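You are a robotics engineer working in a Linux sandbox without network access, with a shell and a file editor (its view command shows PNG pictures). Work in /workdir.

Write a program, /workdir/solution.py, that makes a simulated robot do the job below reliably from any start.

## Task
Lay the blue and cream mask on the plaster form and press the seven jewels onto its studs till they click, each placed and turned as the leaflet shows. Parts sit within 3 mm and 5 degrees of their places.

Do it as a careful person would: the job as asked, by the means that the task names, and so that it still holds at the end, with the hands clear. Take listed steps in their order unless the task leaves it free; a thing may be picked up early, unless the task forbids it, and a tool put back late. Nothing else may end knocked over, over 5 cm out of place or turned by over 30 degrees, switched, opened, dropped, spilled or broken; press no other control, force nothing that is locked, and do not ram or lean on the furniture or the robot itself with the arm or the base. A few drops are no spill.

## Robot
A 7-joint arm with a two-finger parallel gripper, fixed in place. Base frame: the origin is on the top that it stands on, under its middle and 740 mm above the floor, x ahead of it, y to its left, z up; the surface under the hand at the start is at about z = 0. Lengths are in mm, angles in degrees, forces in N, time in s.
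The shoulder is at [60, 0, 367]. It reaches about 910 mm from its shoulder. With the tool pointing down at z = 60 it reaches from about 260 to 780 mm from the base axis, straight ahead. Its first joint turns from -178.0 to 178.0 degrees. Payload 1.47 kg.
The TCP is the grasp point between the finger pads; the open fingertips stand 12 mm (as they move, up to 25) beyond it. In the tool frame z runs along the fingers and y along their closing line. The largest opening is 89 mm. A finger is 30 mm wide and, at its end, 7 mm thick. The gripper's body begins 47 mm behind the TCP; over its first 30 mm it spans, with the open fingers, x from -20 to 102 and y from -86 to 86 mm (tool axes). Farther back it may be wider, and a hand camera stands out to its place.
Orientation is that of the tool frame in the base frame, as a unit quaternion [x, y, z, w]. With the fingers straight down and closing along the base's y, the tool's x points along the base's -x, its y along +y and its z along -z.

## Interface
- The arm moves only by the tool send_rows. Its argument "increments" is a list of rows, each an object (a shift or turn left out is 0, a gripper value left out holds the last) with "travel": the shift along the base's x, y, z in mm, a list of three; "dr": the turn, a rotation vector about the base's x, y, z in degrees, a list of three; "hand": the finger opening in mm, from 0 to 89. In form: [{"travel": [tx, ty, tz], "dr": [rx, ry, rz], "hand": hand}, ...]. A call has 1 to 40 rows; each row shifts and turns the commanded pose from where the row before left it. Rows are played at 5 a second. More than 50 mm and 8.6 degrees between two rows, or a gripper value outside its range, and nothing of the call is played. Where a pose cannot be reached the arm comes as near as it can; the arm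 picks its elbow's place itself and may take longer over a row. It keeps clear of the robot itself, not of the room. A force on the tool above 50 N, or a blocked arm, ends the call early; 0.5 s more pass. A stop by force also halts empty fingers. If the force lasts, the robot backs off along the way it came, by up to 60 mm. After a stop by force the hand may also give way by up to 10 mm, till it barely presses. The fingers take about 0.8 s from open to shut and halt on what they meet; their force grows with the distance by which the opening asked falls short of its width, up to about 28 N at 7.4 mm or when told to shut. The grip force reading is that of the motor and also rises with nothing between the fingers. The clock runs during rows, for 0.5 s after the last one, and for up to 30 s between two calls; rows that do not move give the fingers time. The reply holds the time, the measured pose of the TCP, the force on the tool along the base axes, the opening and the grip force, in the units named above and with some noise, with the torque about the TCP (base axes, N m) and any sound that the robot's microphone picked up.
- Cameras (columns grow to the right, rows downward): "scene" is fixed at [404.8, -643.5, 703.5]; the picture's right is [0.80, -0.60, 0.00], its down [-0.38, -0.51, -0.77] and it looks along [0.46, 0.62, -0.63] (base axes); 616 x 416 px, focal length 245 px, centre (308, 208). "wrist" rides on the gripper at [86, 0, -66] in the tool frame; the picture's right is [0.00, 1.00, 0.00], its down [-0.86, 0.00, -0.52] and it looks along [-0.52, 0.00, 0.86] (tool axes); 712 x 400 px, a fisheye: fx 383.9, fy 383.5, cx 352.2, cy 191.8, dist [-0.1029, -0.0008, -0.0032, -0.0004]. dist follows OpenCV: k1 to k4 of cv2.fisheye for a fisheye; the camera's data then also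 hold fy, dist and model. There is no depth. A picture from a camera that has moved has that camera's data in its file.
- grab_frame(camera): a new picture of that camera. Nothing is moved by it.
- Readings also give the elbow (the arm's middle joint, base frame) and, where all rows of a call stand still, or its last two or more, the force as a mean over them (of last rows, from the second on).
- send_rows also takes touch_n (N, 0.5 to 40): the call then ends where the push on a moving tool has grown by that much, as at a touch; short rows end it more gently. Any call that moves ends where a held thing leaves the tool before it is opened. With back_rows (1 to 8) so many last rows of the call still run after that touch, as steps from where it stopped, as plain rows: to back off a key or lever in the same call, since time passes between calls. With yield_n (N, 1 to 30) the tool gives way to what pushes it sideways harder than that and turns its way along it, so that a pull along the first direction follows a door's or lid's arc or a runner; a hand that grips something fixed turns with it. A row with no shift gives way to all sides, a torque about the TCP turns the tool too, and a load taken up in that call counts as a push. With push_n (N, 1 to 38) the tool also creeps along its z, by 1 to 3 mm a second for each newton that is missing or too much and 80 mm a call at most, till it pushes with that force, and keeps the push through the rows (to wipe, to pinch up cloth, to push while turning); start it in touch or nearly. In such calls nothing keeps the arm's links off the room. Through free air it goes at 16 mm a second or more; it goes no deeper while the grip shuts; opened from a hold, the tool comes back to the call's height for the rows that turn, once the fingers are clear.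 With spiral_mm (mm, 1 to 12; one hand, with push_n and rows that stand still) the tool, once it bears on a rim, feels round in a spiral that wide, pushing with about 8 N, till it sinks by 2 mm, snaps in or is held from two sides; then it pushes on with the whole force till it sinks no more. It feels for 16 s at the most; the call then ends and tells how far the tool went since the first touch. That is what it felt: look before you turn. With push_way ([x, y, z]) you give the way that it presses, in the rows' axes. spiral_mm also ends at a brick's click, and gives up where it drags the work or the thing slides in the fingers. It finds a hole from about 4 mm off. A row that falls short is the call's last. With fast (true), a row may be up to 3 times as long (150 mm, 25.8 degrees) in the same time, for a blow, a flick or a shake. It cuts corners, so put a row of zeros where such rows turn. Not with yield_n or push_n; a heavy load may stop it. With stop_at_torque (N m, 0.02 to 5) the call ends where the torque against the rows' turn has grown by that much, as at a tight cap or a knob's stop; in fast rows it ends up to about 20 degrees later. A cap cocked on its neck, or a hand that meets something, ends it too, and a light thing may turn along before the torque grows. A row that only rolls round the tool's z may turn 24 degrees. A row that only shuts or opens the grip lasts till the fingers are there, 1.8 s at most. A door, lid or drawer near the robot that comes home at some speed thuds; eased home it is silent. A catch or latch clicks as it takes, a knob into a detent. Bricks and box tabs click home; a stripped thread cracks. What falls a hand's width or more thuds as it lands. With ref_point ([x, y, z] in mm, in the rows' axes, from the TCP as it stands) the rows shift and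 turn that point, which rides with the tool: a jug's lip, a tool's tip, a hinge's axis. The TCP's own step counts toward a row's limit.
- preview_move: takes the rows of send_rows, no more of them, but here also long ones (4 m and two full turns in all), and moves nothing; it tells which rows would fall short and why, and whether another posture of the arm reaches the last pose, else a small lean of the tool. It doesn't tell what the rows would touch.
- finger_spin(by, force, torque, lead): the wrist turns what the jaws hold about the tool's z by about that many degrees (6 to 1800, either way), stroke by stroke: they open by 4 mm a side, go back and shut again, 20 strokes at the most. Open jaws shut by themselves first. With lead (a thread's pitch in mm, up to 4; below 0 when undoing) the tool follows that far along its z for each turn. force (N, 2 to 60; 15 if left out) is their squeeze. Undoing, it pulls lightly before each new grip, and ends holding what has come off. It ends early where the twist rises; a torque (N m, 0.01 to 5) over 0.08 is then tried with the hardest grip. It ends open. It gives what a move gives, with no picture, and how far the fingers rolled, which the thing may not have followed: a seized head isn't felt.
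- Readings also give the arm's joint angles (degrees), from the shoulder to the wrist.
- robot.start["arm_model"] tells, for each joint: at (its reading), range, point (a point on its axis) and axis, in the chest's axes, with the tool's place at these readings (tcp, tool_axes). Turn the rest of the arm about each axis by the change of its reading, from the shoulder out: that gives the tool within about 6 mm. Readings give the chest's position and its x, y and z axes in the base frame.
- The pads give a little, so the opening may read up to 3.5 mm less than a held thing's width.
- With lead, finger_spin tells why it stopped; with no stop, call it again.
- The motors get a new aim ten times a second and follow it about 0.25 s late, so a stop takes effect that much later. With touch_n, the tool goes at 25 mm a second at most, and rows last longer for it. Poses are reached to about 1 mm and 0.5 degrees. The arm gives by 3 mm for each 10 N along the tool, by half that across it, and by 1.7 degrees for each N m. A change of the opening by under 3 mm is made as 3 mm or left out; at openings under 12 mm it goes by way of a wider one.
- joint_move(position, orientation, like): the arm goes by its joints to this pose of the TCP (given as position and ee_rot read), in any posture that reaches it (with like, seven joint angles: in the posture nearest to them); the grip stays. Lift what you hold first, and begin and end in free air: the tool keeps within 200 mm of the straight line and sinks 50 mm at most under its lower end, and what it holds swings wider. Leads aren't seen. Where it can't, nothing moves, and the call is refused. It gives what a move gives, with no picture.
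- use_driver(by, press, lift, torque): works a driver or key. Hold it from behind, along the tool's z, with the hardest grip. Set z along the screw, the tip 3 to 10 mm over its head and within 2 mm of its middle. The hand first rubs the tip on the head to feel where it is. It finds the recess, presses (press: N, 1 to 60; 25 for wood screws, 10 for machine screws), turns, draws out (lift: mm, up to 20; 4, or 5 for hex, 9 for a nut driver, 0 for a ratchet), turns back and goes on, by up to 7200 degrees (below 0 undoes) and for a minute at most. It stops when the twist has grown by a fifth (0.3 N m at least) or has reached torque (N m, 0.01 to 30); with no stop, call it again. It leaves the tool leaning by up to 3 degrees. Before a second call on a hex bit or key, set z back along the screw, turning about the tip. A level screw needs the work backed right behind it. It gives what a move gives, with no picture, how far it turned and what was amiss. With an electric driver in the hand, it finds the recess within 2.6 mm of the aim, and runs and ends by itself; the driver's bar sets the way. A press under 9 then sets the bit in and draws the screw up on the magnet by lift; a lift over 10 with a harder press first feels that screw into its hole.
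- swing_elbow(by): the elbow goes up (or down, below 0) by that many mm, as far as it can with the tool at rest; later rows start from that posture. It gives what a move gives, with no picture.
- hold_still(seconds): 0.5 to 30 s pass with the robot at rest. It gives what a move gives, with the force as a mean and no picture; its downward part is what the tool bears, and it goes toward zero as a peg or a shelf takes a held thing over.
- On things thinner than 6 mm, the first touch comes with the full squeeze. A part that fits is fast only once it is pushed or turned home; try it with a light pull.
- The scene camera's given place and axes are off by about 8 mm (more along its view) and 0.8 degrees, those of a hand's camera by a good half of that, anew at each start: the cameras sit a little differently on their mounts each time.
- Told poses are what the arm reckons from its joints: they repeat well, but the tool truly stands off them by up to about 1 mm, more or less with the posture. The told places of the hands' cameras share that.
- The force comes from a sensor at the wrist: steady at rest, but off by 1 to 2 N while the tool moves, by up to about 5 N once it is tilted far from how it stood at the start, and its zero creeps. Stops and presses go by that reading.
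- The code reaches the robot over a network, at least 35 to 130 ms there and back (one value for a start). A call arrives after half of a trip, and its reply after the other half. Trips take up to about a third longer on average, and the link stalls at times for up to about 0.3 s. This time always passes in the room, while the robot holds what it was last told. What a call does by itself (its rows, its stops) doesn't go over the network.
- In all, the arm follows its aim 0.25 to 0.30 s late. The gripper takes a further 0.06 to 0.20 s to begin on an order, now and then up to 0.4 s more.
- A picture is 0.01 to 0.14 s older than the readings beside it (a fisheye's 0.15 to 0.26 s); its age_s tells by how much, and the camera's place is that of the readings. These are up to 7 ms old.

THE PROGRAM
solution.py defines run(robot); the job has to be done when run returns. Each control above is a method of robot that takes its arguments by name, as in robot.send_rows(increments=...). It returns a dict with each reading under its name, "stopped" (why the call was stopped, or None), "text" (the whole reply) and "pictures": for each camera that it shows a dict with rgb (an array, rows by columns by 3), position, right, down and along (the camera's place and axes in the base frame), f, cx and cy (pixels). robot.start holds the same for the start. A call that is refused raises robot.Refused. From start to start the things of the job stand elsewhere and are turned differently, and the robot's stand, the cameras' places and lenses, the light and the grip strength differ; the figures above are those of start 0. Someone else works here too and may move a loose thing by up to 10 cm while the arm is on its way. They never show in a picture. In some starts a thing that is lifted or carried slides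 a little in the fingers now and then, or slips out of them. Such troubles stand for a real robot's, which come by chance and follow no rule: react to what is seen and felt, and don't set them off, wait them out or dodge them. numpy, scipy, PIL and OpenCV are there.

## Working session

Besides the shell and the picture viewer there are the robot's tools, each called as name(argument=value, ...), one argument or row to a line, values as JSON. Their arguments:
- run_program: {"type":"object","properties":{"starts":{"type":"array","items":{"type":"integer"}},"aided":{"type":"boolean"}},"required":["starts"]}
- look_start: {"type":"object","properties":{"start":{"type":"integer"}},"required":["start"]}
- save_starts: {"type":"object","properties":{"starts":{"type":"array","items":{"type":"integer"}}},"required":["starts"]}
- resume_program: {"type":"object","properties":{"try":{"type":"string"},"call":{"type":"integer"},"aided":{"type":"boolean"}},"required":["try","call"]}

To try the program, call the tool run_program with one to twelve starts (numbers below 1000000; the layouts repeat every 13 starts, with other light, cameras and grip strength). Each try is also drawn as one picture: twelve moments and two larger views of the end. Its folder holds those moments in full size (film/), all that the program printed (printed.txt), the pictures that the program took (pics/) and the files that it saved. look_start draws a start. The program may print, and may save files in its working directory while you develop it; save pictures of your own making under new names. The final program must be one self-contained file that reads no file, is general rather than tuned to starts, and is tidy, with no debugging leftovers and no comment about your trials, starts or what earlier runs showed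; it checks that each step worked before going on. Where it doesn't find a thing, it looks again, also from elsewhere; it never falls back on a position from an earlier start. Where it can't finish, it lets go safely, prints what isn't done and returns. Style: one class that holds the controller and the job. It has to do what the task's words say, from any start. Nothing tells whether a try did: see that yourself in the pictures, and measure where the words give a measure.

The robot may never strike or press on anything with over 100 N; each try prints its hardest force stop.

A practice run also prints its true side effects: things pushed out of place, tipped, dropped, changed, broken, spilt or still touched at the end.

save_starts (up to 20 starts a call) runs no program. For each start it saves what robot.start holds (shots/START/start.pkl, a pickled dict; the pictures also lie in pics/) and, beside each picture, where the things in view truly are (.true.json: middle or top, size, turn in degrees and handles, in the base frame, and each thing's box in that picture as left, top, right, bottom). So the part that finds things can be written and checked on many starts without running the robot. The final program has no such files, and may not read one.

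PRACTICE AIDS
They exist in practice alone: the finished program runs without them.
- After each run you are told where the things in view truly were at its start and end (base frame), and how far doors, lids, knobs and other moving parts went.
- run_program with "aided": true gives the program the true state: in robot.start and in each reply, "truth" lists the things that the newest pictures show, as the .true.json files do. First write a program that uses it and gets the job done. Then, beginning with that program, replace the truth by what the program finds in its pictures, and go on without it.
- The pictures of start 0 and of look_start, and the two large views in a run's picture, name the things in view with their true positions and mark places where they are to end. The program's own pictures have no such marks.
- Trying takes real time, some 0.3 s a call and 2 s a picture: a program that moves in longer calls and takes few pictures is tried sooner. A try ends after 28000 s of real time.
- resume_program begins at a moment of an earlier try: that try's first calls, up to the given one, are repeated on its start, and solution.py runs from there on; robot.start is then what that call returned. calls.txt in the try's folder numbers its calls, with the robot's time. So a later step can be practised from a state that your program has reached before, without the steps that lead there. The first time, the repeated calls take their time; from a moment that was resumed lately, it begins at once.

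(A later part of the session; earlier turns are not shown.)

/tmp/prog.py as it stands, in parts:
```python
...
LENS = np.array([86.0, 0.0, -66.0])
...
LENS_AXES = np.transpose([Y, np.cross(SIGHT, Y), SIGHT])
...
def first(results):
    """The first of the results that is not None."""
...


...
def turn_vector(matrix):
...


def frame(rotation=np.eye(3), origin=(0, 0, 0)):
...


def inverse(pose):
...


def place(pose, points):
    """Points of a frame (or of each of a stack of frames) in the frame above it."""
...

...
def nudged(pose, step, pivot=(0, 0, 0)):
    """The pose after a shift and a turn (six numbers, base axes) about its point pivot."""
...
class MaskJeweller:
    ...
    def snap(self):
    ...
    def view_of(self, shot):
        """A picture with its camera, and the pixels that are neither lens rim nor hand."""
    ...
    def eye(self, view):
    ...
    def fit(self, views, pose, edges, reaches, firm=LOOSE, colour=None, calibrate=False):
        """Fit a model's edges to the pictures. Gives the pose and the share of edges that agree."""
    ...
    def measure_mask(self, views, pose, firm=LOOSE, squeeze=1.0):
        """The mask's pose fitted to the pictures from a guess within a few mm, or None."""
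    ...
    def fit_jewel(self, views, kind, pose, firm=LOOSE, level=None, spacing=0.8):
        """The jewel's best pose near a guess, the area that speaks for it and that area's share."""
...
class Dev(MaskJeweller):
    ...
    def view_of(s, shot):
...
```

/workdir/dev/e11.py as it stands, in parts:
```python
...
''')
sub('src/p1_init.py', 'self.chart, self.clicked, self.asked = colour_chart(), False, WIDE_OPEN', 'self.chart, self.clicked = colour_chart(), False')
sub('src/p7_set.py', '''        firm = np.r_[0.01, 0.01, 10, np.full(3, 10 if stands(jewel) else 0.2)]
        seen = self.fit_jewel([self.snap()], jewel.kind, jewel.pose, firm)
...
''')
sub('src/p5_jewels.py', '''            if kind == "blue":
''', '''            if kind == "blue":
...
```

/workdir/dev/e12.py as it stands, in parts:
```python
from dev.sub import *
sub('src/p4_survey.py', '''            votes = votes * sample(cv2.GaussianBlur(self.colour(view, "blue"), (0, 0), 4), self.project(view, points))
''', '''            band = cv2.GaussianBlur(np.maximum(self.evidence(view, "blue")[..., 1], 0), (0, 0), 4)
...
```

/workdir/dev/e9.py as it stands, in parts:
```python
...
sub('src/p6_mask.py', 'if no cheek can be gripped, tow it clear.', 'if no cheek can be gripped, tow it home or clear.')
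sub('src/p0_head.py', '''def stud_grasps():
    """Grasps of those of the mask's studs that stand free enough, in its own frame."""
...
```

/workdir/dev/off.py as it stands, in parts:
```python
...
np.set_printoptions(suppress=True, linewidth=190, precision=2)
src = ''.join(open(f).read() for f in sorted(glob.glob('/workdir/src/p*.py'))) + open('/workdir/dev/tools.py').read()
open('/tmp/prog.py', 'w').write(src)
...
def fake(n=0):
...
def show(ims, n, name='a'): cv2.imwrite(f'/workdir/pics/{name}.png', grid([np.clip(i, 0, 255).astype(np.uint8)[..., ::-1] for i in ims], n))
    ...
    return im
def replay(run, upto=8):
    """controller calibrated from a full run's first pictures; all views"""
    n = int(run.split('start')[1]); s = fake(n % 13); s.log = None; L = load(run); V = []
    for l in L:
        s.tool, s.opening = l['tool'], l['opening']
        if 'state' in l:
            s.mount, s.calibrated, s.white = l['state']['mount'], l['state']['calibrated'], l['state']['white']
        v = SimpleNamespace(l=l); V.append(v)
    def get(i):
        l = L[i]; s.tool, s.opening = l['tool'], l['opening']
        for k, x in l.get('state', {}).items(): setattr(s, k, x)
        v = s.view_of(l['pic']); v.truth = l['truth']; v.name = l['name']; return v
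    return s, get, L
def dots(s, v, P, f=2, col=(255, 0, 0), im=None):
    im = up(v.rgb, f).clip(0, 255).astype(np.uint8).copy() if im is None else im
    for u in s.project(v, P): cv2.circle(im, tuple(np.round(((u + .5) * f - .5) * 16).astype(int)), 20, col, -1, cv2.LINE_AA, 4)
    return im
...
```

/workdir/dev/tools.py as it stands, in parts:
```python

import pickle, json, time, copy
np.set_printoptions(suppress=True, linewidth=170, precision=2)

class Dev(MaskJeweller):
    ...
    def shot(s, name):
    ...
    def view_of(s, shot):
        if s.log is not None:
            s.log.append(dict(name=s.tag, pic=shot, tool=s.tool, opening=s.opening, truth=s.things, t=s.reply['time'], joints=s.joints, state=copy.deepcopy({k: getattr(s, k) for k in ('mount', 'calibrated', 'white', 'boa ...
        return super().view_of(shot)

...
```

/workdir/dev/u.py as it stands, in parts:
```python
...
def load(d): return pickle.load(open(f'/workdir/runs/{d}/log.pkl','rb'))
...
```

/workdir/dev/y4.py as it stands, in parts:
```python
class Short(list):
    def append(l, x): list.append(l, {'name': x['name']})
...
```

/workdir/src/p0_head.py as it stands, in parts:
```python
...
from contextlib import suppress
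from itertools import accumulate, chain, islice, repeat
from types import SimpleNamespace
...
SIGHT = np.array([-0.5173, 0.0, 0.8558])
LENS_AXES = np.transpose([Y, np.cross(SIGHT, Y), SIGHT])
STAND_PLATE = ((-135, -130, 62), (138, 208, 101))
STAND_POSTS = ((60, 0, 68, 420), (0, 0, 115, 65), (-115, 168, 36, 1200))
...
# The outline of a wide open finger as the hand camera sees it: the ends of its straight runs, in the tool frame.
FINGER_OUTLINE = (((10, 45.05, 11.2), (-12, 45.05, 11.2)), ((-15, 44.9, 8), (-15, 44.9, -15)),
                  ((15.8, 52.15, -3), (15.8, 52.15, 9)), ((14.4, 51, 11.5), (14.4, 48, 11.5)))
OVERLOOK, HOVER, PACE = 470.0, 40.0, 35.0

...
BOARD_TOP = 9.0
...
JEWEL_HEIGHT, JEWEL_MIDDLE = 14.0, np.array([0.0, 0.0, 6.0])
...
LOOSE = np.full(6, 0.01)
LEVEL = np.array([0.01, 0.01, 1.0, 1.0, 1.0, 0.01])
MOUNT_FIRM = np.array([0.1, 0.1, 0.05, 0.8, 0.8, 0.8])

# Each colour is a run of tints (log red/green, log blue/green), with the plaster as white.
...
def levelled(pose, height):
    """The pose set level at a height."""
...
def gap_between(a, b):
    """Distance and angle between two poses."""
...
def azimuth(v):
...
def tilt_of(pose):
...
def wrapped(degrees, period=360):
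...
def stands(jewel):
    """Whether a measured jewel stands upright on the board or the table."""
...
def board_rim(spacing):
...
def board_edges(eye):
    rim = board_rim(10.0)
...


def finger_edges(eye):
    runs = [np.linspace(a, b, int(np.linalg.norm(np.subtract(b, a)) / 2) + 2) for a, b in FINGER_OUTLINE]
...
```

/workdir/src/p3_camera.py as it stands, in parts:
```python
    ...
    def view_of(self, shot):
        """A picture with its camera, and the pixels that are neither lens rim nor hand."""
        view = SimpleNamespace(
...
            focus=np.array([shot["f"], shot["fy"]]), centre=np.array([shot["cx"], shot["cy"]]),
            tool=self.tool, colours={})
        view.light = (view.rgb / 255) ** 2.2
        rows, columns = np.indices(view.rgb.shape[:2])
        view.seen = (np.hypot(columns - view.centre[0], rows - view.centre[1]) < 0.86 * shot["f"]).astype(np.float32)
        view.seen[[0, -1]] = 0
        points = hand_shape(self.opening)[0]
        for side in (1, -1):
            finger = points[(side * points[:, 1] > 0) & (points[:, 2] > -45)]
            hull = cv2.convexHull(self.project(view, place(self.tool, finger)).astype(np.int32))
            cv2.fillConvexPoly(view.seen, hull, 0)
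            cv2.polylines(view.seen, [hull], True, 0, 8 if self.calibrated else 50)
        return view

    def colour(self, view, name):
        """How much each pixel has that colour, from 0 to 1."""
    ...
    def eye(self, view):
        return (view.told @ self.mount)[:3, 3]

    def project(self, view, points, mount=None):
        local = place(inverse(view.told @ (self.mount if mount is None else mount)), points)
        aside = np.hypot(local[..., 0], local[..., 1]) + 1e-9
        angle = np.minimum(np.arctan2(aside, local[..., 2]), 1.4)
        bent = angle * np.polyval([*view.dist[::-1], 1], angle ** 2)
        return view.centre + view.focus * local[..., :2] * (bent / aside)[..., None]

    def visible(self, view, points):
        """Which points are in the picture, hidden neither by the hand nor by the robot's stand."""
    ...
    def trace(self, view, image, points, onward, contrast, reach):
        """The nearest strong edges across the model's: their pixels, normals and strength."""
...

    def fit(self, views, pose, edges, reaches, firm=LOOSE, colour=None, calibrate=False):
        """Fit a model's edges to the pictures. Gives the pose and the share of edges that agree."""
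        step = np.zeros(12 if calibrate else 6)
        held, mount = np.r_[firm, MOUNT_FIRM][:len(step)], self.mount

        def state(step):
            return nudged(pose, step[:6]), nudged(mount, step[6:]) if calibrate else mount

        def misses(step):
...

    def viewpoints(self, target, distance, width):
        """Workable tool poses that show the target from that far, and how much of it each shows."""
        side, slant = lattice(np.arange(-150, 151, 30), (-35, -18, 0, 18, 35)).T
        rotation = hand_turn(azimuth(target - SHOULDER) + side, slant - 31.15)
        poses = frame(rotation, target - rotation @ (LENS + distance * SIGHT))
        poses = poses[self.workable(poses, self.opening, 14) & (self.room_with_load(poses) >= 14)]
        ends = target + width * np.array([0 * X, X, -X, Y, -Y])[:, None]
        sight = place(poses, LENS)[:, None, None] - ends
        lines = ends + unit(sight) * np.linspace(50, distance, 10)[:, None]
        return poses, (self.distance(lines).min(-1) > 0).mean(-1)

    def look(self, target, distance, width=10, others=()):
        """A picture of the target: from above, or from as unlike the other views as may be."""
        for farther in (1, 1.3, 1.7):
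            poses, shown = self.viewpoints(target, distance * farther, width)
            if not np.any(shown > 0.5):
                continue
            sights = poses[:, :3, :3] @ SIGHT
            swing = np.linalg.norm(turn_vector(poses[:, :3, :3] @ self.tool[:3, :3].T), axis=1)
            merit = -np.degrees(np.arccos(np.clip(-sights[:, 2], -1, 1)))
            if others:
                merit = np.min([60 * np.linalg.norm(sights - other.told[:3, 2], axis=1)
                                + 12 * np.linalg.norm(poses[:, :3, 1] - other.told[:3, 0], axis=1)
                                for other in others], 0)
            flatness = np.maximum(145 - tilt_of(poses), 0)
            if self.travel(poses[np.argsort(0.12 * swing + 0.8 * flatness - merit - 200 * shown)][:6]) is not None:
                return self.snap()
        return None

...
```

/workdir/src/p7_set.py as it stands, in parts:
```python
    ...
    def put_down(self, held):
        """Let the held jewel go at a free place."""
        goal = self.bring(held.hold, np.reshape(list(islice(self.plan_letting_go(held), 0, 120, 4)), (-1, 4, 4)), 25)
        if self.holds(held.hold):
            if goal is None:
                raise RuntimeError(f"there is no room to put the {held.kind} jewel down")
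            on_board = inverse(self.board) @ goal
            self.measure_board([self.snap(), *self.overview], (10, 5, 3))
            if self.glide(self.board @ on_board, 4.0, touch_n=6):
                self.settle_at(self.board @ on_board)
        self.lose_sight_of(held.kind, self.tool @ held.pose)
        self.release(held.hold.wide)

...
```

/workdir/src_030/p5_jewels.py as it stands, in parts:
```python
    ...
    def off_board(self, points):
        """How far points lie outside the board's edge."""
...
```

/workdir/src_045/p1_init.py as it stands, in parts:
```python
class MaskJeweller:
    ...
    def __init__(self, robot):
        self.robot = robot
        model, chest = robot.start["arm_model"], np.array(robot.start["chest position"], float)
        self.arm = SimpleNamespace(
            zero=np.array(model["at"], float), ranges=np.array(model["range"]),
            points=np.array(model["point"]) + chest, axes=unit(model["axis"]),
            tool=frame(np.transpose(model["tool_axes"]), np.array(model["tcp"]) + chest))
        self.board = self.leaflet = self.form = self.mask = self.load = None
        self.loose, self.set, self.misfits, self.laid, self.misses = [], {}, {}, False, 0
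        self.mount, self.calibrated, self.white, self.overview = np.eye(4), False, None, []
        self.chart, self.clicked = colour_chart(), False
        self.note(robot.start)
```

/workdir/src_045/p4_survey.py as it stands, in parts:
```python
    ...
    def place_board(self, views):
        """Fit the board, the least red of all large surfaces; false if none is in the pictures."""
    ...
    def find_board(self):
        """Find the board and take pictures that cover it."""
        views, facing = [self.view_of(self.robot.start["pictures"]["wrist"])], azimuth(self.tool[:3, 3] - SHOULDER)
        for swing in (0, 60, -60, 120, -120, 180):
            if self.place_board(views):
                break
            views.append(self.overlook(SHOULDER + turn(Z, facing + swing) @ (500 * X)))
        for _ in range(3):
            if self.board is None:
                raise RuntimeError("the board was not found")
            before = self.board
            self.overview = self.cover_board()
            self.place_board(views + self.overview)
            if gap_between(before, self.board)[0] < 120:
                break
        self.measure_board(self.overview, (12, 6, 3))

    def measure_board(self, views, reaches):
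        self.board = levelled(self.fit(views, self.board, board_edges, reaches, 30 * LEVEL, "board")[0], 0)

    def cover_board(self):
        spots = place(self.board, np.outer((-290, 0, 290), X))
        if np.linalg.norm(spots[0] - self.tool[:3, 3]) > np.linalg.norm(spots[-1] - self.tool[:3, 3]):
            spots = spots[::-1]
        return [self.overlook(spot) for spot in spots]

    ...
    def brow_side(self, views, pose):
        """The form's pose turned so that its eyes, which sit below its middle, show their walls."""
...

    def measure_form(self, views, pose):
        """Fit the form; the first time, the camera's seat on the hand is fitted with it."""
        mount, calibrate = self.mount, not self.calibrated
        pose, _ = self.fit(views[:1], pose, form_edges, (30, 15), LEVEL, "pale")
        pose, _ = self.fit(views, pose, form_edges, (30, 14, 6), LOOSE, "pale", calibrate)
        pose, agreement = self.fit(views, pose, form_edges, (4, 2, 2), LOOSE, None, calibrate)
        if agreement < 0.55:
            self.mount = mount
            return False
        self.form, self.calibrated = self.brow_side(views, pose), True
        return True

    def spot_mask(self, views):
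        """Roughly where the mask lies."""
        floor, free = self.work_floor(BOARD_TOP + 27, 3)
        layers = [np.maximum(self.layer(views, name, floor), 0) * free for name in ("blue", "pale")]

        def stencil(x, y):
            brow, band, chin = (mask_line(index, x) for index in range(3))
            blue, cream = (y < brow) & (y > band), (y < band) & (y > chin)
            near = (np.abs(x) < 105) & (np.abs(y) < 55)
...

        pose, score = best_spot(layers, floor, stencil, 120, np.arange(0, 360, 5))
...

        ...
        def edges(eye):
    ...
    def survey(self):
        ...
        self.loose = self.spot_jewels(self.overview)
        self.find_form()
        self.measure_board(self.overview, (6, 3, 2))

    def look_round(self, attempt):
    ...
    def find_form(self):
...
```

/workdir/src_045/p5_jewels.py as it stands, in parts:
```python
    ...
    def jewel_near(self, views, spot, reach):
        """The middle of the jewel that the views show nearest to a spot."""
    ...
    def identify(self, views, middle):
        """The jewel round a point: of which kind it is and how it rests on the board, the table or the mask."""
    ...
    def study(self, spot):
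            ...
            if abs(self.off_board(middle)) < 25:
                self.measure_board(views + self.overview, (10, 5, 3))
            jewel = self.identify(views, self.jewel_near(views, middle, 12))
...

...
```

```bash
cd /workdir && cat > dev/d4.py <<'E'
from dev.off import *
import prog, copy
C=pickle.load(open('dev/cache/first.pkl','rb')); M=pickle.load(open('dev/cache/marks.pkl','rb')); z=pickle.load(open('dev/cache/z.pkl','rb'))
N=frame(LENS_AXES,LENS); tip=place(inverse(N),[0,0,5])
prog.MOUNT_FIRM=np.array([.02,.02,.02,.2,.2,.2]); D=[]
for i,(run,L) in enumerate(C.items()):
    s=fake(0); s.log=None; V=[]
    for l in L[:4]:
        s.tool,s.opening=l['tool'],l['opening']; V.append(s.view_of(l['pic']))
    joint=nudged(M[run]['mount'],z[12+36*i:12+36*i+6]); out=[]
    for use in (V[:1],V):
        s.mount=np.eye(4); h=copy.copy(V[0]); h.light=np.mean([v.light for v in use],0); h.seen=np.ones_like(h.seen)
        _,ag=s.fit([h],h.tool,finger_edges,(40,25,14,8,4,2,2),np.full(6,1e3),None,True)
        d=inverse(s.mount)@joint
        e=(place(inverse(s.mount),tip)-place(inverse(joint),tip))@LENS_AXES.T
        out.append('%.2f tip %s rot %s'%(ag,e.round(2),(turn_vector(d[:3,:3])).round(2)))
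    D.append(np.r_[e,turn_vector(d[:3,:3])])
    print(run,*out)
print(np.mean(D,0),np.std(D,0))
E
dev/py dev/d4.py
```

```text
046_start102 1.00 tip [-0.02 -0.02  0.11] rot [-0.25  0.07 -0.01] 1.00 tip [-0.04 -0.05  0.15] rot [-0.18  0.09 -0.03]
045_start112 1.00 tip [ 0.03 -0.01 -0.03] rot [-0.41  0.08 -0.01] 1.00 tip [ 0.01 -0.03  0.  ] rot [-0.32  0.09 -0.  ]
045_start111 1.00 tip [ 0.11  0.02 -0.15] rot [-0.23 -0.02  0.  ] 1.00 tip [ 0.11 -0.   -0.12] rot [-0.22 -0.02  0.01]
045_start110 0.96 tip [ 0.05 -0.02  0.03] rot [-0.2   0.1   0.03] 1.00 tip [ 0.03 -0.06  0.03] rot [-0.13  0.14 -0.03]
045_start109 1.00 tip [ 0.03 -0.03  0.  ] rot [-0.15  0.07 -0.  ] 1.00 tip [ 0.02 -0.03  0.01] rot [-0.19  0.1  -0.01]
045_start108 1.00 tip [ 0.02  0.   -0.01] rot [-0.44 -0.    0.  ] 1.00 tip [ 0.01 -0.02  0.02] rot [-0.39  0.01  0.  ]
045_start107 0.97 tip [ 0.03 -0.06 -0.01] rot [-0.21  0.18 -0.06] 1.00 tip [ 0.03 -0.06  0.01] rot [-0.22  0.11 -0.02]
045_start105 1.00 tip [ 0.03 -0.04 -0.06] rot [-0.51  0.06 -0.02] 1.00 tip [ 0.03 -0.05 -0.04] rot [-0.44  0.1  -0.04]
045_start104 1.00 tip [ 0.03 -0.05 -0.03] rot [-0.36  0.12 -0.03] 1.00 tip [ 0.01 -0.05  0.01] rot [-0.31  0.09 -0.04]
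045_start101 1.00 tip [-0.03 -0.06  0.1 ] rot [-0.39  0.08 -0.05] 1.00 tip [-0.02 -0.11  0.08] rot [-0.35  0.25 -0.09]
044_start8 1.00 tip [ 0.06 -0.04  0.  ] rot [-0.4   0.1  -0.02] 1.00 tip [ 0.03 -0.05  0.01] rot [-0.43  0.12 -0.02]
044_start3 1.00 tip [-0.07 -0.02  0.1 ] rot [-0.49  0.09 -0.02] 1.00 tip [-0.08 -0.02  0.13] rot [-0.35  0.07 -0.01]
044_start22 1.00 tip [ 0.03 -0.08 -0.02] rot [-0.28  0.18 -0.04] 1.00 tip [ 0.02 -0.05  0.  ] rot [-0.27  0.16 -0.03]
044_start1 0.70 tip [-0.28 -1.39  3.18] rot [-3.45  0.03 -2.45] 1.00 tip [ 0.11 -0.02 -0.14] rot [-0.37  0.05 -0.02]
043_start9 0.99 tip [ 0.01  0.04 -0.02] rot [-0.25 -0.03  0.03] 1.00 tip [0.01 0.01 0.02] rot [-0.18  0.01  0.  ]
043_start12 1.00 tip [ 0.   -0.01  0.02] rot [-0.34  0.03 -0.  ] 1.00 tip [-0.02 -0.01  0.04] rot [-0.34  0.    0.01]
043_start11 1.00 tip [-0.04 -0.03  0.09] rot [-0.26  0.05 -0.01] 1.00 tip [-0.05 -0.03  0.11] rot [-0.31  0.06 -0.03]
043_start10 0.96 tip [ 0.13 -0.01 -0.11] rot [-0.15  0.09  0.  ] 1.00 tip [ 0.11  0.01 -0.1 ] rot [-0.14  0.03  0.02]
038_start7 1.00 tip [ 0.11 -0.03 -0.13] rot [-0.36  0.11 -0.01] 1.00 tip [ 0.08 -0.03 -0.11] rot [-0.35  0.12 -0.02]
038_start6 0.99 tip [-0.05  0.02  0.2 ] rot [-0.26  0.04  0.01] 1.00 tip [-0.09 -0.03  0.16] rot [-0.33  0.1  -0.02]
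038_start4 1.00 tip [ 0.04 -0.07  0.  ] rot [-0.22  0.18 -0.05] 1.00 tip [ 0.05 -0.07 -0.  ] rot [-0.09  0.21 -0.06]
037_start5 0.99 tip [ 0.1  -0.02 -0.13] rot [-0.39  0.04  0.  ] 0.97 tip [ 0.09 -0.02 -0.13] rot [-0.31  0.02 -0.01]
037_start0 1.00 tip [ 0.06 -0.02 -0.02] rot [-0.22  0.03 -0.02] 1.00 tip [ 0.04 -0.02  0.01] rot [-0.23  0.04 -0.03]
[ 0.02 -0.03  0.01 -0.28  0.09 -0.02] [0.05 0.03 0.08 0.1  0.06 0.02]
```

```bash
cd /workdir && cat > /tmp/e.py <<'E'
from dev.sub import *
sub('src/p0_head.py','''LENS_AXES = np.transpose([Y, np.cross(SIGHT, Y), SIGHT])
''','')
sub('src/p0_head.py','''MOUNT_FIRM = np.array([0.1, 0.1, 0.05, 0.8, 0.8, 0.8])
''','')
sub('src/p1_init.py','''        self.mount, self.calibrated, self.white, self.overview = np.eye(4), False, None, []
''','''        self.camera, self.calibrated = frame(np.transpose([Y, np.cross(SIGHT, Y), SIGHT]), LENS), False
        self.white, self.overview = None, []
''')
f='src/p3_camera.py'
sub(f,'''        view = SimpleNamespace(
            rgb=shot["rgb"].astype(np.float32), told=self.tool @ frame(LENS_AXES, LENS), dist=np.array(shot["dist"]),
            focus=np.array([shot["f"], shot["fy"]]), centre=np.array([shot["cx"], shot["cy"]]),
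            tool=self.tool, colours={})
''','''        view = SimpleNamespace(
            rgb=shot["rgb"].astype(np.float32), tool=self.tool, colours={}, dist=np.array(shot["dist"]),
            focus=np.array([shot["f"], shot["fy"]]), centre=np.array([shot["cx"], shot["cy"]]))
''')
sub(f,'(view.told @ self.mount)[:3, 3]','(view.tool @ self.camera)[:3, 3]')
sub(f,'''    def project(self, view, points, mount=None):
        local = place(inverse(view.told @ (self.mount if mount is None else mount)), points)''','''    def project(self, view, points):
        local = place(inverse(view.tool @ self.camera), points)''')
cut(f,'    def fit(self, views, pose','    def viewpoints(','''    def fit(self, views, pose, edges, reaches, firm=LOOSE, colour=None):
        """Fit a model's edges to the pictures. Gives the pose and the share of edges that agree."""
        def misses(step):
            moved = nudged(pose, step)
            return np.concatenate([((self.project(view, place(moved, local)) - pixels) * normal).sum(1)
                                   for view, local, pixels, normal in marks])

        def softened(step, scale):
            miss = misses(step)
            return np.r_[np.sign(miss) * scale * np.sqrt(np.log1p((miss / scale) ** 2)), step * firm]

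        step = np.zeros(6)
        for reach in reaches:
            moved, marks, expected = nudged(pose, step), [], 0
            for view in views:
                local, onward, contrast = edges(place(inverse(moved), self.eye(view)))
                points, image = place(moved, local), view.light
                if colour:
                    image, contrast = self.colour(view, colour), -np.ones((len(local), 1))
                pixels, normal, strength = self.trace(view, image, points, onward @ moved[:3, :3].T, contrast, reach)
                shown = self.visible(view, points)
                keep = shown & (strength > (0.3 if colour else 0.05))
                marks.append((view, local[keep], pixels[keep], normal[keep]))
                expected += shown.sum()
            step = least_squares(softened, step, args=(max(0.5, reach / 4),), max_nfev=12).x
        return nudged(pose, step), np.sum(np.abs(misses(step)) < 1) / max(expected, 40)

    def calibrate(self, views):
        """Find how the camera sits on the hand from the open fingers, which stand still in all the pictures."""
        blend = copy(views[-1])
        blend.light, blend.seen = np.mean([view.light for view in views], 0), np.ones_like(blend.seen)
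        fits = [self.fit([blend], blend.tool, finger_edges, (reach, 20, 12, 8, 4, 2, 2), 10 * LOOSE)
                for reach in (20, 40, 60)]
        hand, agreement = max(fits, key=lambda fit: fit[1])
        if agreement > 0.85:
            self.camera, self.calibrated = inverse(hand) @ blend.tool @ self.camera, True

''')
sub(f,'''                merit = np.min([60 * np.linalg.norm(sights - other.told[:3, 2], axis=1)
                                + 12 * np.linalg.norm(poses[:, :3, 1] - other.told[:3, 0], axis=1)''','''                merit = np.min([60 * np.linalg.norm(sights - other.tool[:3, :3] @ SIGHT, axis=1)
                                + 12 * np.linalg.norm(poses[:, :3, 1] - other.tool[:3, 1], axis=1)''')
sub('src/p0_head.py','from itertools import','from copy import copy\nfrom itertools import')
f='src/p4_survey.py'
cut(f,'    def measure_form(self','    def spot_mask(','''    def measure_form(self, views, pose):
        """Fit the form to the pictures from a rough guess; false if it is not there."""
        pose, _ = self.fit(views[:1], pose, form_edges, (30, 15), LEVEL, "pale")
        pose, _ = self.fit(views, pose, form_edges, (30, 14, 6), LOOSE, "pale")
        pose, agreement = self.fit(views, pose, form_edges, (4, 2, 2))
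        if agreement > 0.55:
            self.form = self.brow_side(views, pose)
        return agreement > 0.55

''')
sub(f,'''            self.overview = self.cover_board()
            self.place_board(views + self.overview)
            if gap_between(before, self.board)[0] < 120:
                break
''','''            self.overview = self.cover_board()
            views += self.overview
            self.calibrate(views)
            self.place_board(views)
            if self.calibrated and gap_between(before, self.board)[0] < 120:
                break
        if not self.calibrated:
            raise RuntimeError("the fingers were not found in the hand camera's pictures")
''')
sub(f,'''        self.measure_board(self.overview, (12, 6, 3))
''','''        self.measure_board(self.overview, (12, 6, 3, 2))
''')
sub(f,'''        self.find_form()
        self.measure_board(self.overview, (6, 3, 2))
''','''        self.find_form()
''')
sub('dev/tools.py',"state=copy.deepcopy({k: getattr(s, k) for k in ('mount',","state=deepcopy({k: getattr(s, k) for k in ('camera',")
sub('dev/tools.py',"import pickle, json, time, copy","import pickle, json, time\nfrom copy import deepcopy")
E
dev/py /tmp/e.py; grep -n "mount\b\|\.told\|copy\." dev/tools.py dev/off.py dev/full.py dev/mkr.sh dev/res*.py dev/begin* 2>/dev/null; cat dev/mkr.sh
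```

```text
dev/off.py:13:def data(run, mount=True):
dev/off.py:14:    """(controller, list of views with .name/.truth); board, white and the cached mount are set"""
dev/off.py:18:    if mount and 'mount' in C: s.mount, s.calibrated = C['mount'], True
dev/off.py:24:        if mount:
dev/off.py:53:            s.mount, s.calibrated, s.white = l['state']['mount'], l['state']['calibrated'], l['state']['white']
#!/bin/bash
# usage: mkr.sh script run logindex  (script runs after dev/full.py's tracing, with the controller's state of that picture)
cd /workdir
cat src/p*.py dev/tools.py dev/full.py > solution.py
python3 dev/state.py $2 $3 >> solution.py
cat >> solution.py <<'F'

def begin(robot):
    s = Dev(robot); s.calls = 0; s.click_force = None; s.robot = Counted(robot, s)
    for k, v in STATE.items(): setattr(s, k, v)
    return s
F
cat dev/$1.py >> solution.py
python3 -c "import ast;ast.parse(open('solution.py').read())"
```

```bash
cd /workdir && cat dev/state.py; cat > /tmp/e.py <<'E'
from dev.sub import *
cut('dev/off.py','def replay(run','def dots(','''def replay(run, upto=8):
    """controller calibrated from a full run's first pictures; all views"""
    n = int(run.split('start')[1]); s = fake(n % 13); s.log = None; L = load(run); V = []
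    if 'camera' not in L[0].get('state', {}):
        for l in L[:4]:
            s.tool, s.opening = l['tool'], l['opening']; V.append(s.view_of(l['pic']))
        s.calibrate(V)
    def get(i):
        l = L[i]; s.tool, s.opening = l['tool'], l['opening']
        for k, x in l.get('state', {}).items():
            if k != 'mount': setattr(s, k, x)
        v = s.view_of(l['pic']); v.truth = l['truth']; v.name = l['name']; return v
    return s, get, L
''')
E
dev/py /tmp/e.py; cat > dev/d5.py <<'E'
from dev.off import *
import prog
C=pickle.load(open('dev/cache/first.pkl','rb')); M=pickle.load(open('dev/cache/marks.pkl','rb')); z=pickle.load(open('dev/cache/z.pkl','rb'))
s=fake(0); N=s.camera.copy(); tip=place(inverse(N),[0,0,5]); B=[]
for i,(run,L) in enumerate(C.items()):
    s=fake(0); s.log=None; V=[]
    for l in L[:4]:
        s.tool,s.opening=l['tool'],l['opening']; V.append(s.view_of(l['pic']))
    joint=N@nudged(M[run]['mount'],z[12+36*i:12+36*i+6])
    b=copy(V[-1]); b.light=np.mean([v.light for v in V],0); b.seen=np.ones_like(b.seen)
    s.camera=joint; P,O,K=finger_edges(None)
    px,nm,st=s.trace(b,b.light,place(b.tool,P),O@b.tool[:3,:3].T,K,2)
    B.append((b,joint,px,nm))
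F0=np.array(FINGER_OUTLINE,float); DIR=np.array([Y,Y,Y,X])
def model(g): return F0+g.reshape(4,2,1)*DIR[:,None]
def res(g):
    F=model(g); runs=[np.linspace(a,b,int(np.linalg.norm(b0-a0)/2)+2) for (a,b),(a0,b0) in zip(F,F0)]; P=np.vstack(runs); P=np.vstack([P,P*[1,-1,1]]); out=[]
    for b,joint,px,nm in B:
        s.camera=joint; out.append(((s.project(b,place(b.tool,P))-px)*nm).sum(1))
    return np.concatenate(out)
f=least_squares(res,np.zeros(8),loss='soft_l1',f_scale=.2); print(model(f.x).round(3).tolist(),f.fun.std())
E
dev/py dev/d5.py
```

```text
import pickle,sys,glob
def state(run, index=-1):
    L=pickle.load(open(f'/workdir/runs/{run}/log.pkl','rb'))
    return L[index]['state']
if __name__=='__main__':
    print("\nSTATE = pickle.loads(%r)"%pickle.dumps(state(sys.argv[1],int(sys.argv[2]))))
[[[10.0, 45.017, 11.2], [-12.0, 45.085, 11.2]], [[-15.0, 44.91, 8.0], [-15.0, 44.934, -15.0]], [[15.8, 52.195, -3.0], [15.8, 52.143, 9.0]], [[14.485, 51.0, 11.5], [14.476, 48.0, 11.5]]] 0.31072693286542696
```

```bash
cd /workdir && cat > /tmp/e.py <<'E'
from dev.sub import *
cut('src/p0_head.py','FINGER_OUTLINE = ','OVERLOOK,','''FINGER_OUTLINE = (((10, 45.02, 11.2), (-12, 45.09, 11.2)), ((-15, 44.91, 8), (-15, 44.93, -15)),
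                  ((15.8, 52.2, -3), (15.8, 52.14, 9)), ((14.48, 51, 11.5), (14.48, 48, 11.5)))
''')
E
dev/py /tmp/e.py; cat > dev/d6.py <<'E'
from dev.off import *
import sys
M=pickle.load(open('dev/cache/marks.pkl','rb')); z=pickle.load(open('dev/cache/z.pkl','rb')); R=list(M)
for run in [r for r in R if r.startswith('045')]:
    s,get,L=replay(run); N=fake(0).camera; i=R.index(run)
    joint=N@nudged(M[run]['mount'],z[12+36*i:12+36*i+6]); d=inverse(s.camera)@joint
    V=[get(k) for k in range(4)]; get(9); V2=[get(k) for k in range(4,8)]; get(9)
    b,ag=s.fit(V[1:],s.board,board_edges,(12,6,3,2),LOOSE,'board')
    b2,ag2=s.fit(V[1:],s.board,board_edges,(12,6,3,2),30*LEVEL,'board')
    t=[t for t in TR[str(M[run]['n']%13)] if 'board' in t['name']][0]
    s.measure_form(V2,s.form)
    out=[]; k=8
    while k+2<len(L) and L[k]['name']=='study':
        W=[get(q) for q in (k,k+1,k+2)]; get(k+3); k+=3
        old=L[k-3]['state']['loose']; new=[j for j in s.loose if j.doubt==1 and all(np.abs(j.pose-o.pose).max()>1e-6 for o in old)]
        if not new or not stands(new[0]): continue
        j=s.fit_jewel(W,new[0].kind,new[0].pose,np.array([.01,.01,.01,10,10,.01])); out.append('%s %.1f'%(j.kind[0],j.pose[2,3]-new[0].level))
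    print(run[4:],'rot',turn_vector(d[:3,:3]).round(2),'board z %.1f tilt %.2f ag %.2f'%(b[2,3],tilt_of(b),ag),'lev',(b2[:2,3]-t['centre'][:2]).round(1),'%.2f'%wrapped(azimuth(b2[:3,0])-t['yaw'],180),'form z %.1f'%(s.form[2,3]-9),*out,flush=True)
E
dev/py dev/d6.py
```

```text
start112 rot [-0.06  0.09 -0.  ] board z -5.1 tilt 0.49 ag 0.92 lev [0.3 1.3] 0.31 form z 2.1
start111 rot [ 0.05 -0.01  0.01] board z -6.0 tilt 1.52 ag 0.94 lev [0.4 1.1] 0.06 form z 2.3
start110 rot [ 0.16  0.14 -0.03] board z -3.9 tilt 0.93 ag 0.70 lev [-0.7  0.1] 0.72 form z 3.1
start109 rot [ 0.04  0.1  -0.  ] board z -5.2 tilt 0.60 ag 0.80 lev [-3.1 -2.3] -0.05 form z 2.5
start108 rot [-0.14  0.01 -0.  ] board z -6.0 tilt 0.20 ag 0.95 lev [-2.5 -0.4] 0.25 form z 2.1
start107 rot [ 0.05  0.11 -0.02] board z -5.2 tilt 0.49 ag 0.86 lev [1.6 1.4] -0.21 form z 2.5
start105 rot [-0.18  0.11 -0.04] board z -5.7 tilt 0.17 ag 0.82 lev [-2.1 -1.2] 0.02 form z 2.2
start104 rot [-0.05  0.1  -0.05] board z -5.1 tilt 0.68 ag 0.92 lev [0.3 2. ] 0.00 form z 2.3
start101 rot [-0.07  0.24 -0.09] board z -3.5 tilt 0.27 ag 0.78 lev [-3.2 -0.1] 0.19 form z 1.9
```

```bash
cd /workdir && python3 - <<'E'
import re
s=open('dev/d6.py').read()
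s=s.replace("while k+2<len(L) and L[k]['name']=='study':","while k+2<len(L) and L[k]['name']!='find_mask' and k<32:")
s=s.replace("print(run[4:],'rot',turn_vector(d[:3,:3]).round(2),'board z %.1f tilt %.2f ag %.2f'%(b[2,3],tilt_of(b),ag),","print(run[4:],")
s=s.replace("out.append('%s %.1f'%(j.kind[0],j.pose[2,3]-new[0].level))","out.append('%s %.1f'%(j.kind[0],j.pose[2,3]-new[0].level))\n    W=[get(q) for q in range(len(L)) if L[q]['name']=='find_mask'][:3]; q=[q for q in range(len(L)) if L[q]['name']=='find_mask'][0]; get(q+3); m=s.measure_mask(W,s.mask); out.append('mask %.1f'%(m[2,3]-9) if m is not None else '')")
open('dev/d6.py','w').write(s)
E
dev/py dev/d6.py
```

```text
start112 lev [0.3 1.3] 0.31 form z 0.3 p -0.1 r -1.0 mask 1.3
start111 lev [0.4 1.1] 0.06 form z 0.9 g 0.5 o -1.0 p 0.6 o -0.3 g -0.1 r -0.3 p 0.5 mask 1.3
start110 lev [-0.7  0.1] 0.72 form z 1.5 p 1.0 o 0.1 g 0.9 o -0.1 g 0.7 p 1.0 r 0.8 mask 1.5Traceback (most recent call last):
  File "/workdir/dev/d6.py", line 18, in <module>
    W=[get(q) for q in range(len(L)) if L[q]['name']=='find_mask'][:3]; q=[q for q in range(len(L)) if L[q]['name']=='find_mask'][0]; get(q+3); m=s.measure_mask(W,s.mask); out.append('mask %.1f'%(m[2,3]-9) if m is not None else '')
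                                                                                                                                                  ~~~~~~~~~~~~~~^^^^^^^^^^
  File "/tmp/prog.py", line 1073, in measure_mask
    start = self.fit(views, pose, edges, reaches, np.maximum(firm, 2 * LEVEL))[0]
            ~~~~~~~~^^^^^^^^^^^^^^^^^^^^^^^^^^^^^^^^^^^^^^^^^^^^^^^^^^^^^^^^^^
  File "/tmp/prog.py", line 839, in fit
    moved, marks, expected = nudged(pose, step), [], 0
                             ~~~~~~^^^^^^^^^^^^
  File "/tmp/prog.py", line 138, in nudged
    rotation = Rotation.from_rotvec(np.radians(step[..., 3:])).as_matrix() @ pose[:3, :3]
                                                                             ~~~~^^^^^^^^
TypeError: 'NoneType' object is not subscriptable
```

```bash
cd /workdir && cat > dev/d7.py <<'E'
from dev.off import *
C=pickle.load(open('dev/cache/first.pkl','rb')); A=[]; ims=[]
def edges2(low):
    def f(eye):
        rim=board_rim(10.0); onward=rim-np.roll(rim,-1,0)
        facing=(np.cross(Z,onward)*(eye-rim)).sum(1)>0
        return rim-np.outer(facing,Z)*low,onward,None
    return f
for run,L in C.items():
    n=int(run.split('start')[1]); s=fake(0); s.log=None; V=[]
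    for l in L[:4]:
        s.tool,s.opening=l['tool'],l['opening']; V.append(s.view_of(l['pic']))
    s.calibrate(V); st=L[-1]['state']; s.white,s.board=st['white'],st['board']
    t=[t for t in TR[str(n%13)] if 'board' in t['name']][0]; row=[]
    for low in (0,9):
        b,ag=s.fit(V[1:],s.board,edges2(low),(12,6,3,2),LOOSE,'board')
        b2,ag2=s.fit(V[1:],s.board,edges2(low),(12,6,3,2),30*LEVEL,'board')
        e=(b2[:2,3]-t['centre'][:2])@s.board[:2,:2]
        row.append([b[2,3],tilt_of(b),ag,ag2,*e,wrapped(azimuth(b2[:3,0])-t['yaw'],180)])
    A.append(row); print(run[4:],*np.round(row,1))
    if len(ims)<4: ims.append(V[2].rgb)
print(np.mean(A,0),np.std(A,0),sep='\n'); print(t); show(ims,2)
E
dev/py dev/d7.py | tail -12
```

```text
start11 [-5.1  0.5  0.9  0.5  0.3  0.1 -0.1] [-5.1  0.5  0.9  0.5  0.3  0.1 -0.1]
start10 [-4.4  0.5  1.   0.6 -3.8 -1.1  0.4] [-4.4  0.5  1.   0.6 -3.8 -1.1  0.4]
start7 [-5.3  0.8  1.   0.6 -1.2  0.9  0.1] [-5.3  0.8  1.   0.6 -1.2  0.9  0.1]
start6 [-5.8  0.4  0.9  0.5 -4.7  1.4  0.5] [-5.8  0.4  0.9  0.5 -4.7  1.4  0.5]
start4 [-5.8  0.   0.9  0.5 -3.6 -1.   0.3] [-5.8  0.   0.9  0.5 -3.6 -1.   0.3]
start5 [-6.   0.9  0.9  0.6 -2.9 -2.2 -0. ] [-6.   0.9  0.9  0.6 -2.9 -2.2 -0. ]
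start0 [-5.6  0.6  0.9  0.5 -1.5  0.3  0. ] [-5.6  0.6  0.9  0.5 -1.5  0.3  0. ]
[[-5.35  0.61  0.86  0.52 -2.27 -0.21  0.07]
 [-5.37  0.58  0.86  0.52 -2.27 -0.22  0.07]]
[[0.91 0.35 0.08 0.06 1.48 1.17 0.3 ]
 [0.93 0.3  0.09 0.06 1.47 1.18 0.31]]
{'name': 'jewel project board', 'centre': [295.0, 540.0, 5.0], 'size': [800.0, 260.0, 9.0], 'yaw': -90.0, 'tilt': 0, 'foot_top_z': [0.0, 9.0], 'box': [126, 116, 687, 281]}
```

View /workdir/pics/a.png

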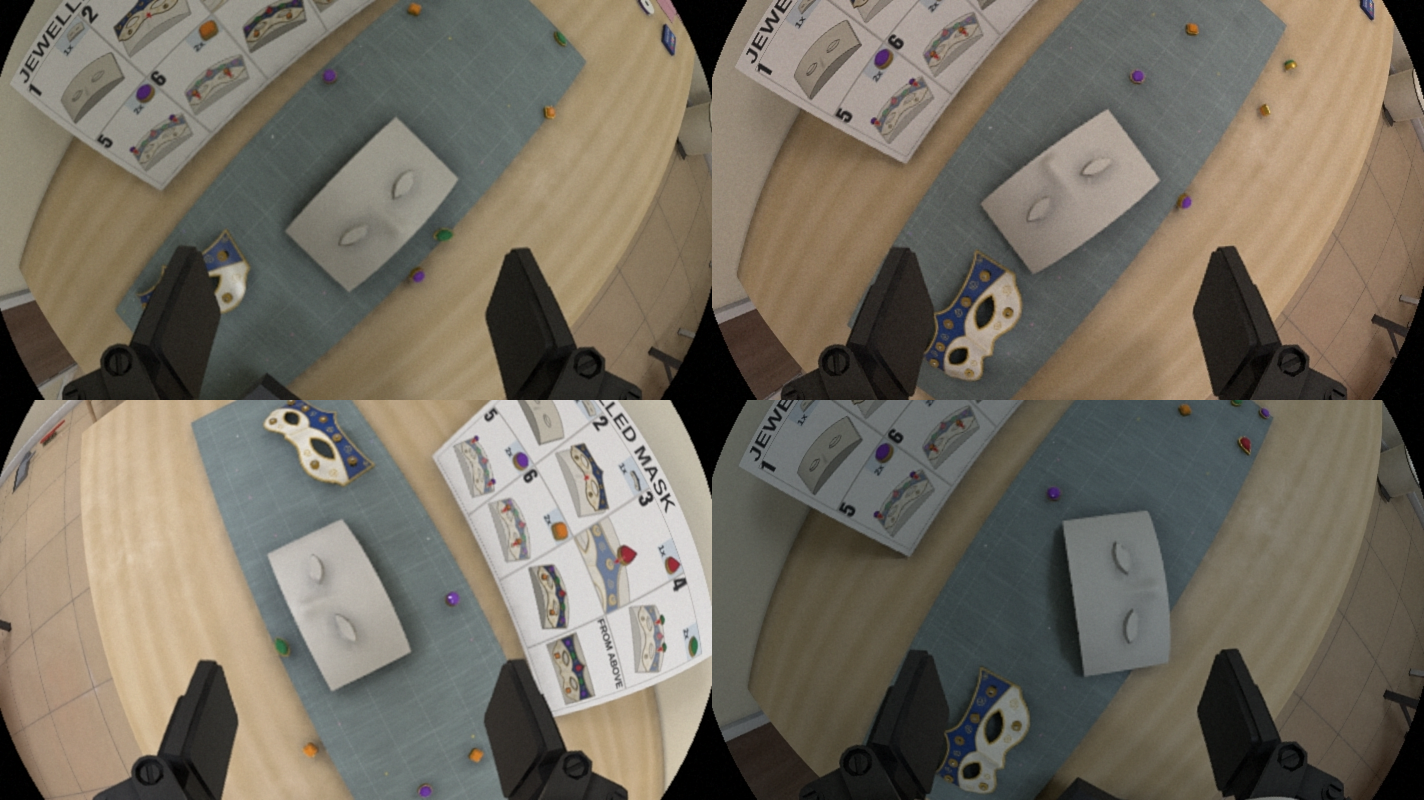

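```bash
cd /workdir && python3 - <<'E'
s=open('dev/d7.py').read()
s=s.replace("""        b,ag=s.fit(V[1:],s.board,edges2(low),(12,6,3,2),LOOSE,'board')
        b2,ag2=s.fit(V[1:],s.board,edges2(low),(12,6,3,2),30*LEVEL,'board')
""","""        b0,_=s.fit(V[1:],s.board,edges2(low),(12,6),30*LEVEL,'board')
        b,ag=s.fit(V[1:],b0,edges2(low),(4,2),LOOSE)
        b2,ag2=s.fit(V[1:],b0,edges2(low),(4,2),30*LEVEL)
""")
open('dev/d7.py','w').write(s)
E
dev/py dev/d7.py | tail -28 | cut -c1-150
```

```text
start102 [ 1.8  0.5  0.8  0.7 -3.6 -1.9 -0.5] [ 1.8  0.5  0.8  0.7 -3.6 -1.9 -0.5]
start112 [ 1.6  0.2  0.8  0.9 -1.   0.4  0.1] [ 1.6  0.2  0.8  0.9 -1.   0.4  0.1]
start111 [-0.2  0.4  1.   0.9  1.6 -2.2  0.2] [-0.2  0.4  1.   0.9  1.6 -2.2  0.2]
start110 [ 1.8  1.1  0.8  0.8 -2.3 -1.5  0.5] [ 2.2  2.   0.8  0.7 -2.3 -1.2  0.5]
start109 [ 1.1  0.6  0.8  0.7 -0.5 -0.4 -0.1] [ 1.1  0.6  0.8  0.7 -0.5 -0.4 -0.1]
start108 [ 1.7  0.4  0.9  0.8 -0.2  0.4 -0.1] [ 1.7  0.4  0.9  0.8 -0.2  0.4 -0.1]
start107 [ 0.5  0.5  0.9  0.8  0.1 -1.1  0.1] [ 0.6  0.5  0.9  0.8  0.1 -1.1  0.1]
start105 [ 2.7  0.3  0.7  0.7  0.8  0.8 -0. ] [ 2.7  0.3  0.7  0.7  0.8  0.8 -0. ]
start104 [ 0.5  0.5  0.9  0.9 -0.4 -1.1  0.1] [ 0.5  0.5  0.9  0.9 -0.4 -1.1  0.1]
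start101 [ 1.8  0.8  0.8  0.7 -1.1  0.4 -0.2] [ 1.8  0.8  0.8  0.7 -1.1  0.4 -0.2]
start8 [ 0.8  0.4  0.9  0.8 -0.1 -0.1  0.1] [ 0.8  0.4  0.9  0.8 -0.1 -0.1  0.1]
start3 [ 0.   0.2  0.9  0.8  0.6 -0.8  0. ] [ 0.1  0.2  0.9  0.8  0.6 -0.8  0. ]
start22 [-0.2  0.1  0.9  0.9  1.2 -1.2 -0.5] [-0.2  0.1  0.9  0.9  1.2 -1.2 -0.5]
start1 [ 2.2  0.3  0.7  0.7  0.9 -0.2  0.1] [ 2.2  0.3  0.7  0.7  0.9 -0.2  0.1]
start9 [ 0.4  0.2  0.8  0.8  0.5 -0.4 -0.6] [ 0.4  0.2  0.8  0.8  0.5 -0.4 -0.6]
start12 [ 1.7  0.2  0.8  0.8  0.1  0.3 -0. ] [ 1.7  0.2  0.8  0.8  0.1  0.3 -0. ]
start11 [ 2.3  0.3  0.9  0.8 -0.3  0.4 -0.5] [ 2.3  0.3  0.9  0.8 -0.3  0.4 -0.5]
start10 [ 0.3  0.2  0.9  0.9 -1.5 -1.3 -0. ] [ 0.3  0.2  0.9  0.9 -1.5 -1.3 -0. ]
start7 [ 1.2  0.3  1.   1.   0.8 -0.6  0.2] [ 1.2  0.3  1.   1.   0.8 -0.6  0.2]
start6 [ 0.5  0.1  0.9  0.9 -2.3  0.1  0.4] [ 0.5  0.1  0.9  0.9 -2.3  0.1  0.4]
start4 [ 2.   0.2  0.9  0.8 -1.1 -0.2 -0.1] [ 2.   0.2  0.9  0.8 -1.1 -0.2 -0.1]
start5 [ 0.8  0.6  0.8  0.8 -0.1 -0.9  0.1] [ 0.8  0.6  0.8  0.8 -0.1 -0.9  0.1]
start0 [-0.3  0.5  0.9  0.9  0.9 -1.2  0.1] [-0.3  0.5  0.9  0.9  0.9 -1.2  0.1]
[[ 1.1   0.39  0.85  0.83 -0.31 -0.53 -0.04]
 [ 1.12  0.42  0.85  0.82 -0.31 -0.52 -0.04]]
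[[0.87 0.24 0.06 0.08 1.24 0.8  0.28]
 [0.89 0.38 0.07 0.08 1.24 0.78 0.27]]
{'name': 'jewel project board', 'centre': [295.0, 540.0, 5.0], 'size': [800.0, 260.0, 9.0], 'yaw': -90.0, 'tilt': 0, 'foot_top_z': [0.0, 9.0], 'box': 
```

```bash
cd /workdir && cat > /tmp/e.py <<'E'
from dev.sub import *
sub('src/p0_head.py','''    rim = board_rim(10.0)
    return rim, rim - np.roll(rim, -1, 0), None
''','''    rim = board_rim(10.0)
    onward = rim - np.roll(rim, -1, 0)
    side_in_view = (np.cross(Z, onward) * (eye - rim)).sum(1) > 0
    return rim - np.outer(side_in_view, BOARD_TOP * Z), onward, None
''')
cut('src/p4_survey.py','    def measure_board(self','    def cover_board(','''    def measure_board(self, close_views=()):
        views = [*close_views, *self.overview]
        pose, _ = self.fit(views, self.board, board_edges, (12, 6), 30 * LEVEL, "board")
        self.board = levelled(self.fit(views, pose, board_edges, (4, 2), 30 * LEVEL)[0], 0)

''')
sub('src/p4_survey.py','self.measure_board(self.overview, (12, 6, 3, 2))','self.measure_board()')
sub('src/p5_jewels.py','self.measure_board(views + self.overview, (10, 5, 3))','self.measure_board(views)')
sub('src/p7_set.py','self.measure_board([self.snap(), *self.overview], (10, 5, 3))','self.measure_board([self.snap()])')
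E
dev/py /tmp/e.py; cat > dev/d8.py <<'E'
from dev.off import *
import sys
run=sys.argv[1]
s,get,L=replay(run); get(9); s.overview=[get(k) for k in (1,2,3)]; get(9); s.measure_board(); B=s.board.copy()
t=[t for t in TR[str(int(run.split('start')[1])%13)] if 'board' in t['name']][0]
k=8; ims=[]
while k+2<len(L) and k<29:
    W=[get(q) for q in (k,k+1,k+2)]; spot=L[k+1]['state']['loose'][-1]; k+=3; s.board=B
    m=place(spot.pose,JEWEL_MIDDLE); off0=s.off_board(m)
    if abs(off0)<25: s.measure_board(W)
    j=s.identify(W,s.jewel_near(W,m,12)); c=place(j.pose,JEWEL_MIDDLE)
    T=min([t for t in W[0].truth if t['name'].endswith('jewel')],key=lambda t:np.linalg.norm(t['centre']-c))
    print(k-3,j.kind,'tilt %.0f level %s share %.2f'%(tilt_of(j.pose),j.level,j.share),c.round(1),'off %.1f -> %.1f'%(off0,s.off_board(m)),'true',T['centre'],T['tilt'],T['foot_top_z'])
    if abs(off0)<25 and len(ims)<9:
        for v in W:
            im=dots(s,v,place(s.board,board_edges(place(inverse(s.board),s.eye(v)))[0])); u=(s.project(v,c)*2).astype(int)
            ims.append(cv2.getRectSubPix(im,(440,300),tuple(map(float,u))))
show(ims,3)
E
dev/py dev/d8.py 046_start102
```

```text
8 purple tilt 31 level 0.0 share 0.78 [345.2 160.8   9.9] off 8.7 -> 9.2 true [346.0, 161.0, 11.0] 37 [-2.0, 24.0]
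11 green tilt 1 level 9.0 share 0.85 [402.9 173.3  14.7] off -5.4 -> -4.7 true [404.0, 174.0, 16.0] 0 [9.0, 23.0]
14 orange tilt 0 level 9.0 share 0.90 [632.9 169.6  14.2] off -1.9 -> -0.8 true [634.0, 171.0, 16.0] 0 [9.0, 23.0]
17 green tilt 0 level 9.0 share 0.83 [752.6 224.4  14.4] off -13.2 -> -16.2 true [753.0, 225.0, 16.0] 0 [9.0, 23.0]
20 red tilt 0 level 9.0 share 0.78 [645.9 406.3  14.5] off -20.1 -> -21.3 true [646.0, 410.0, 16.0] 0 [9.0, 23.0]
23 orange tilt 0 level 9.0 share 0.84 [600.8 401.4  14.1] off -26.2 -> -26.2 true [601.0, 402.0, 16.0] 0 [9.0, 23.0]
26 purple tilt 1 level 9.0 share 0.67 [448.5 411.4  14.8] off -14.5 -> -14.7 true [450.0, 412.0, 16.0] 0 [9.0, 23.0]
```

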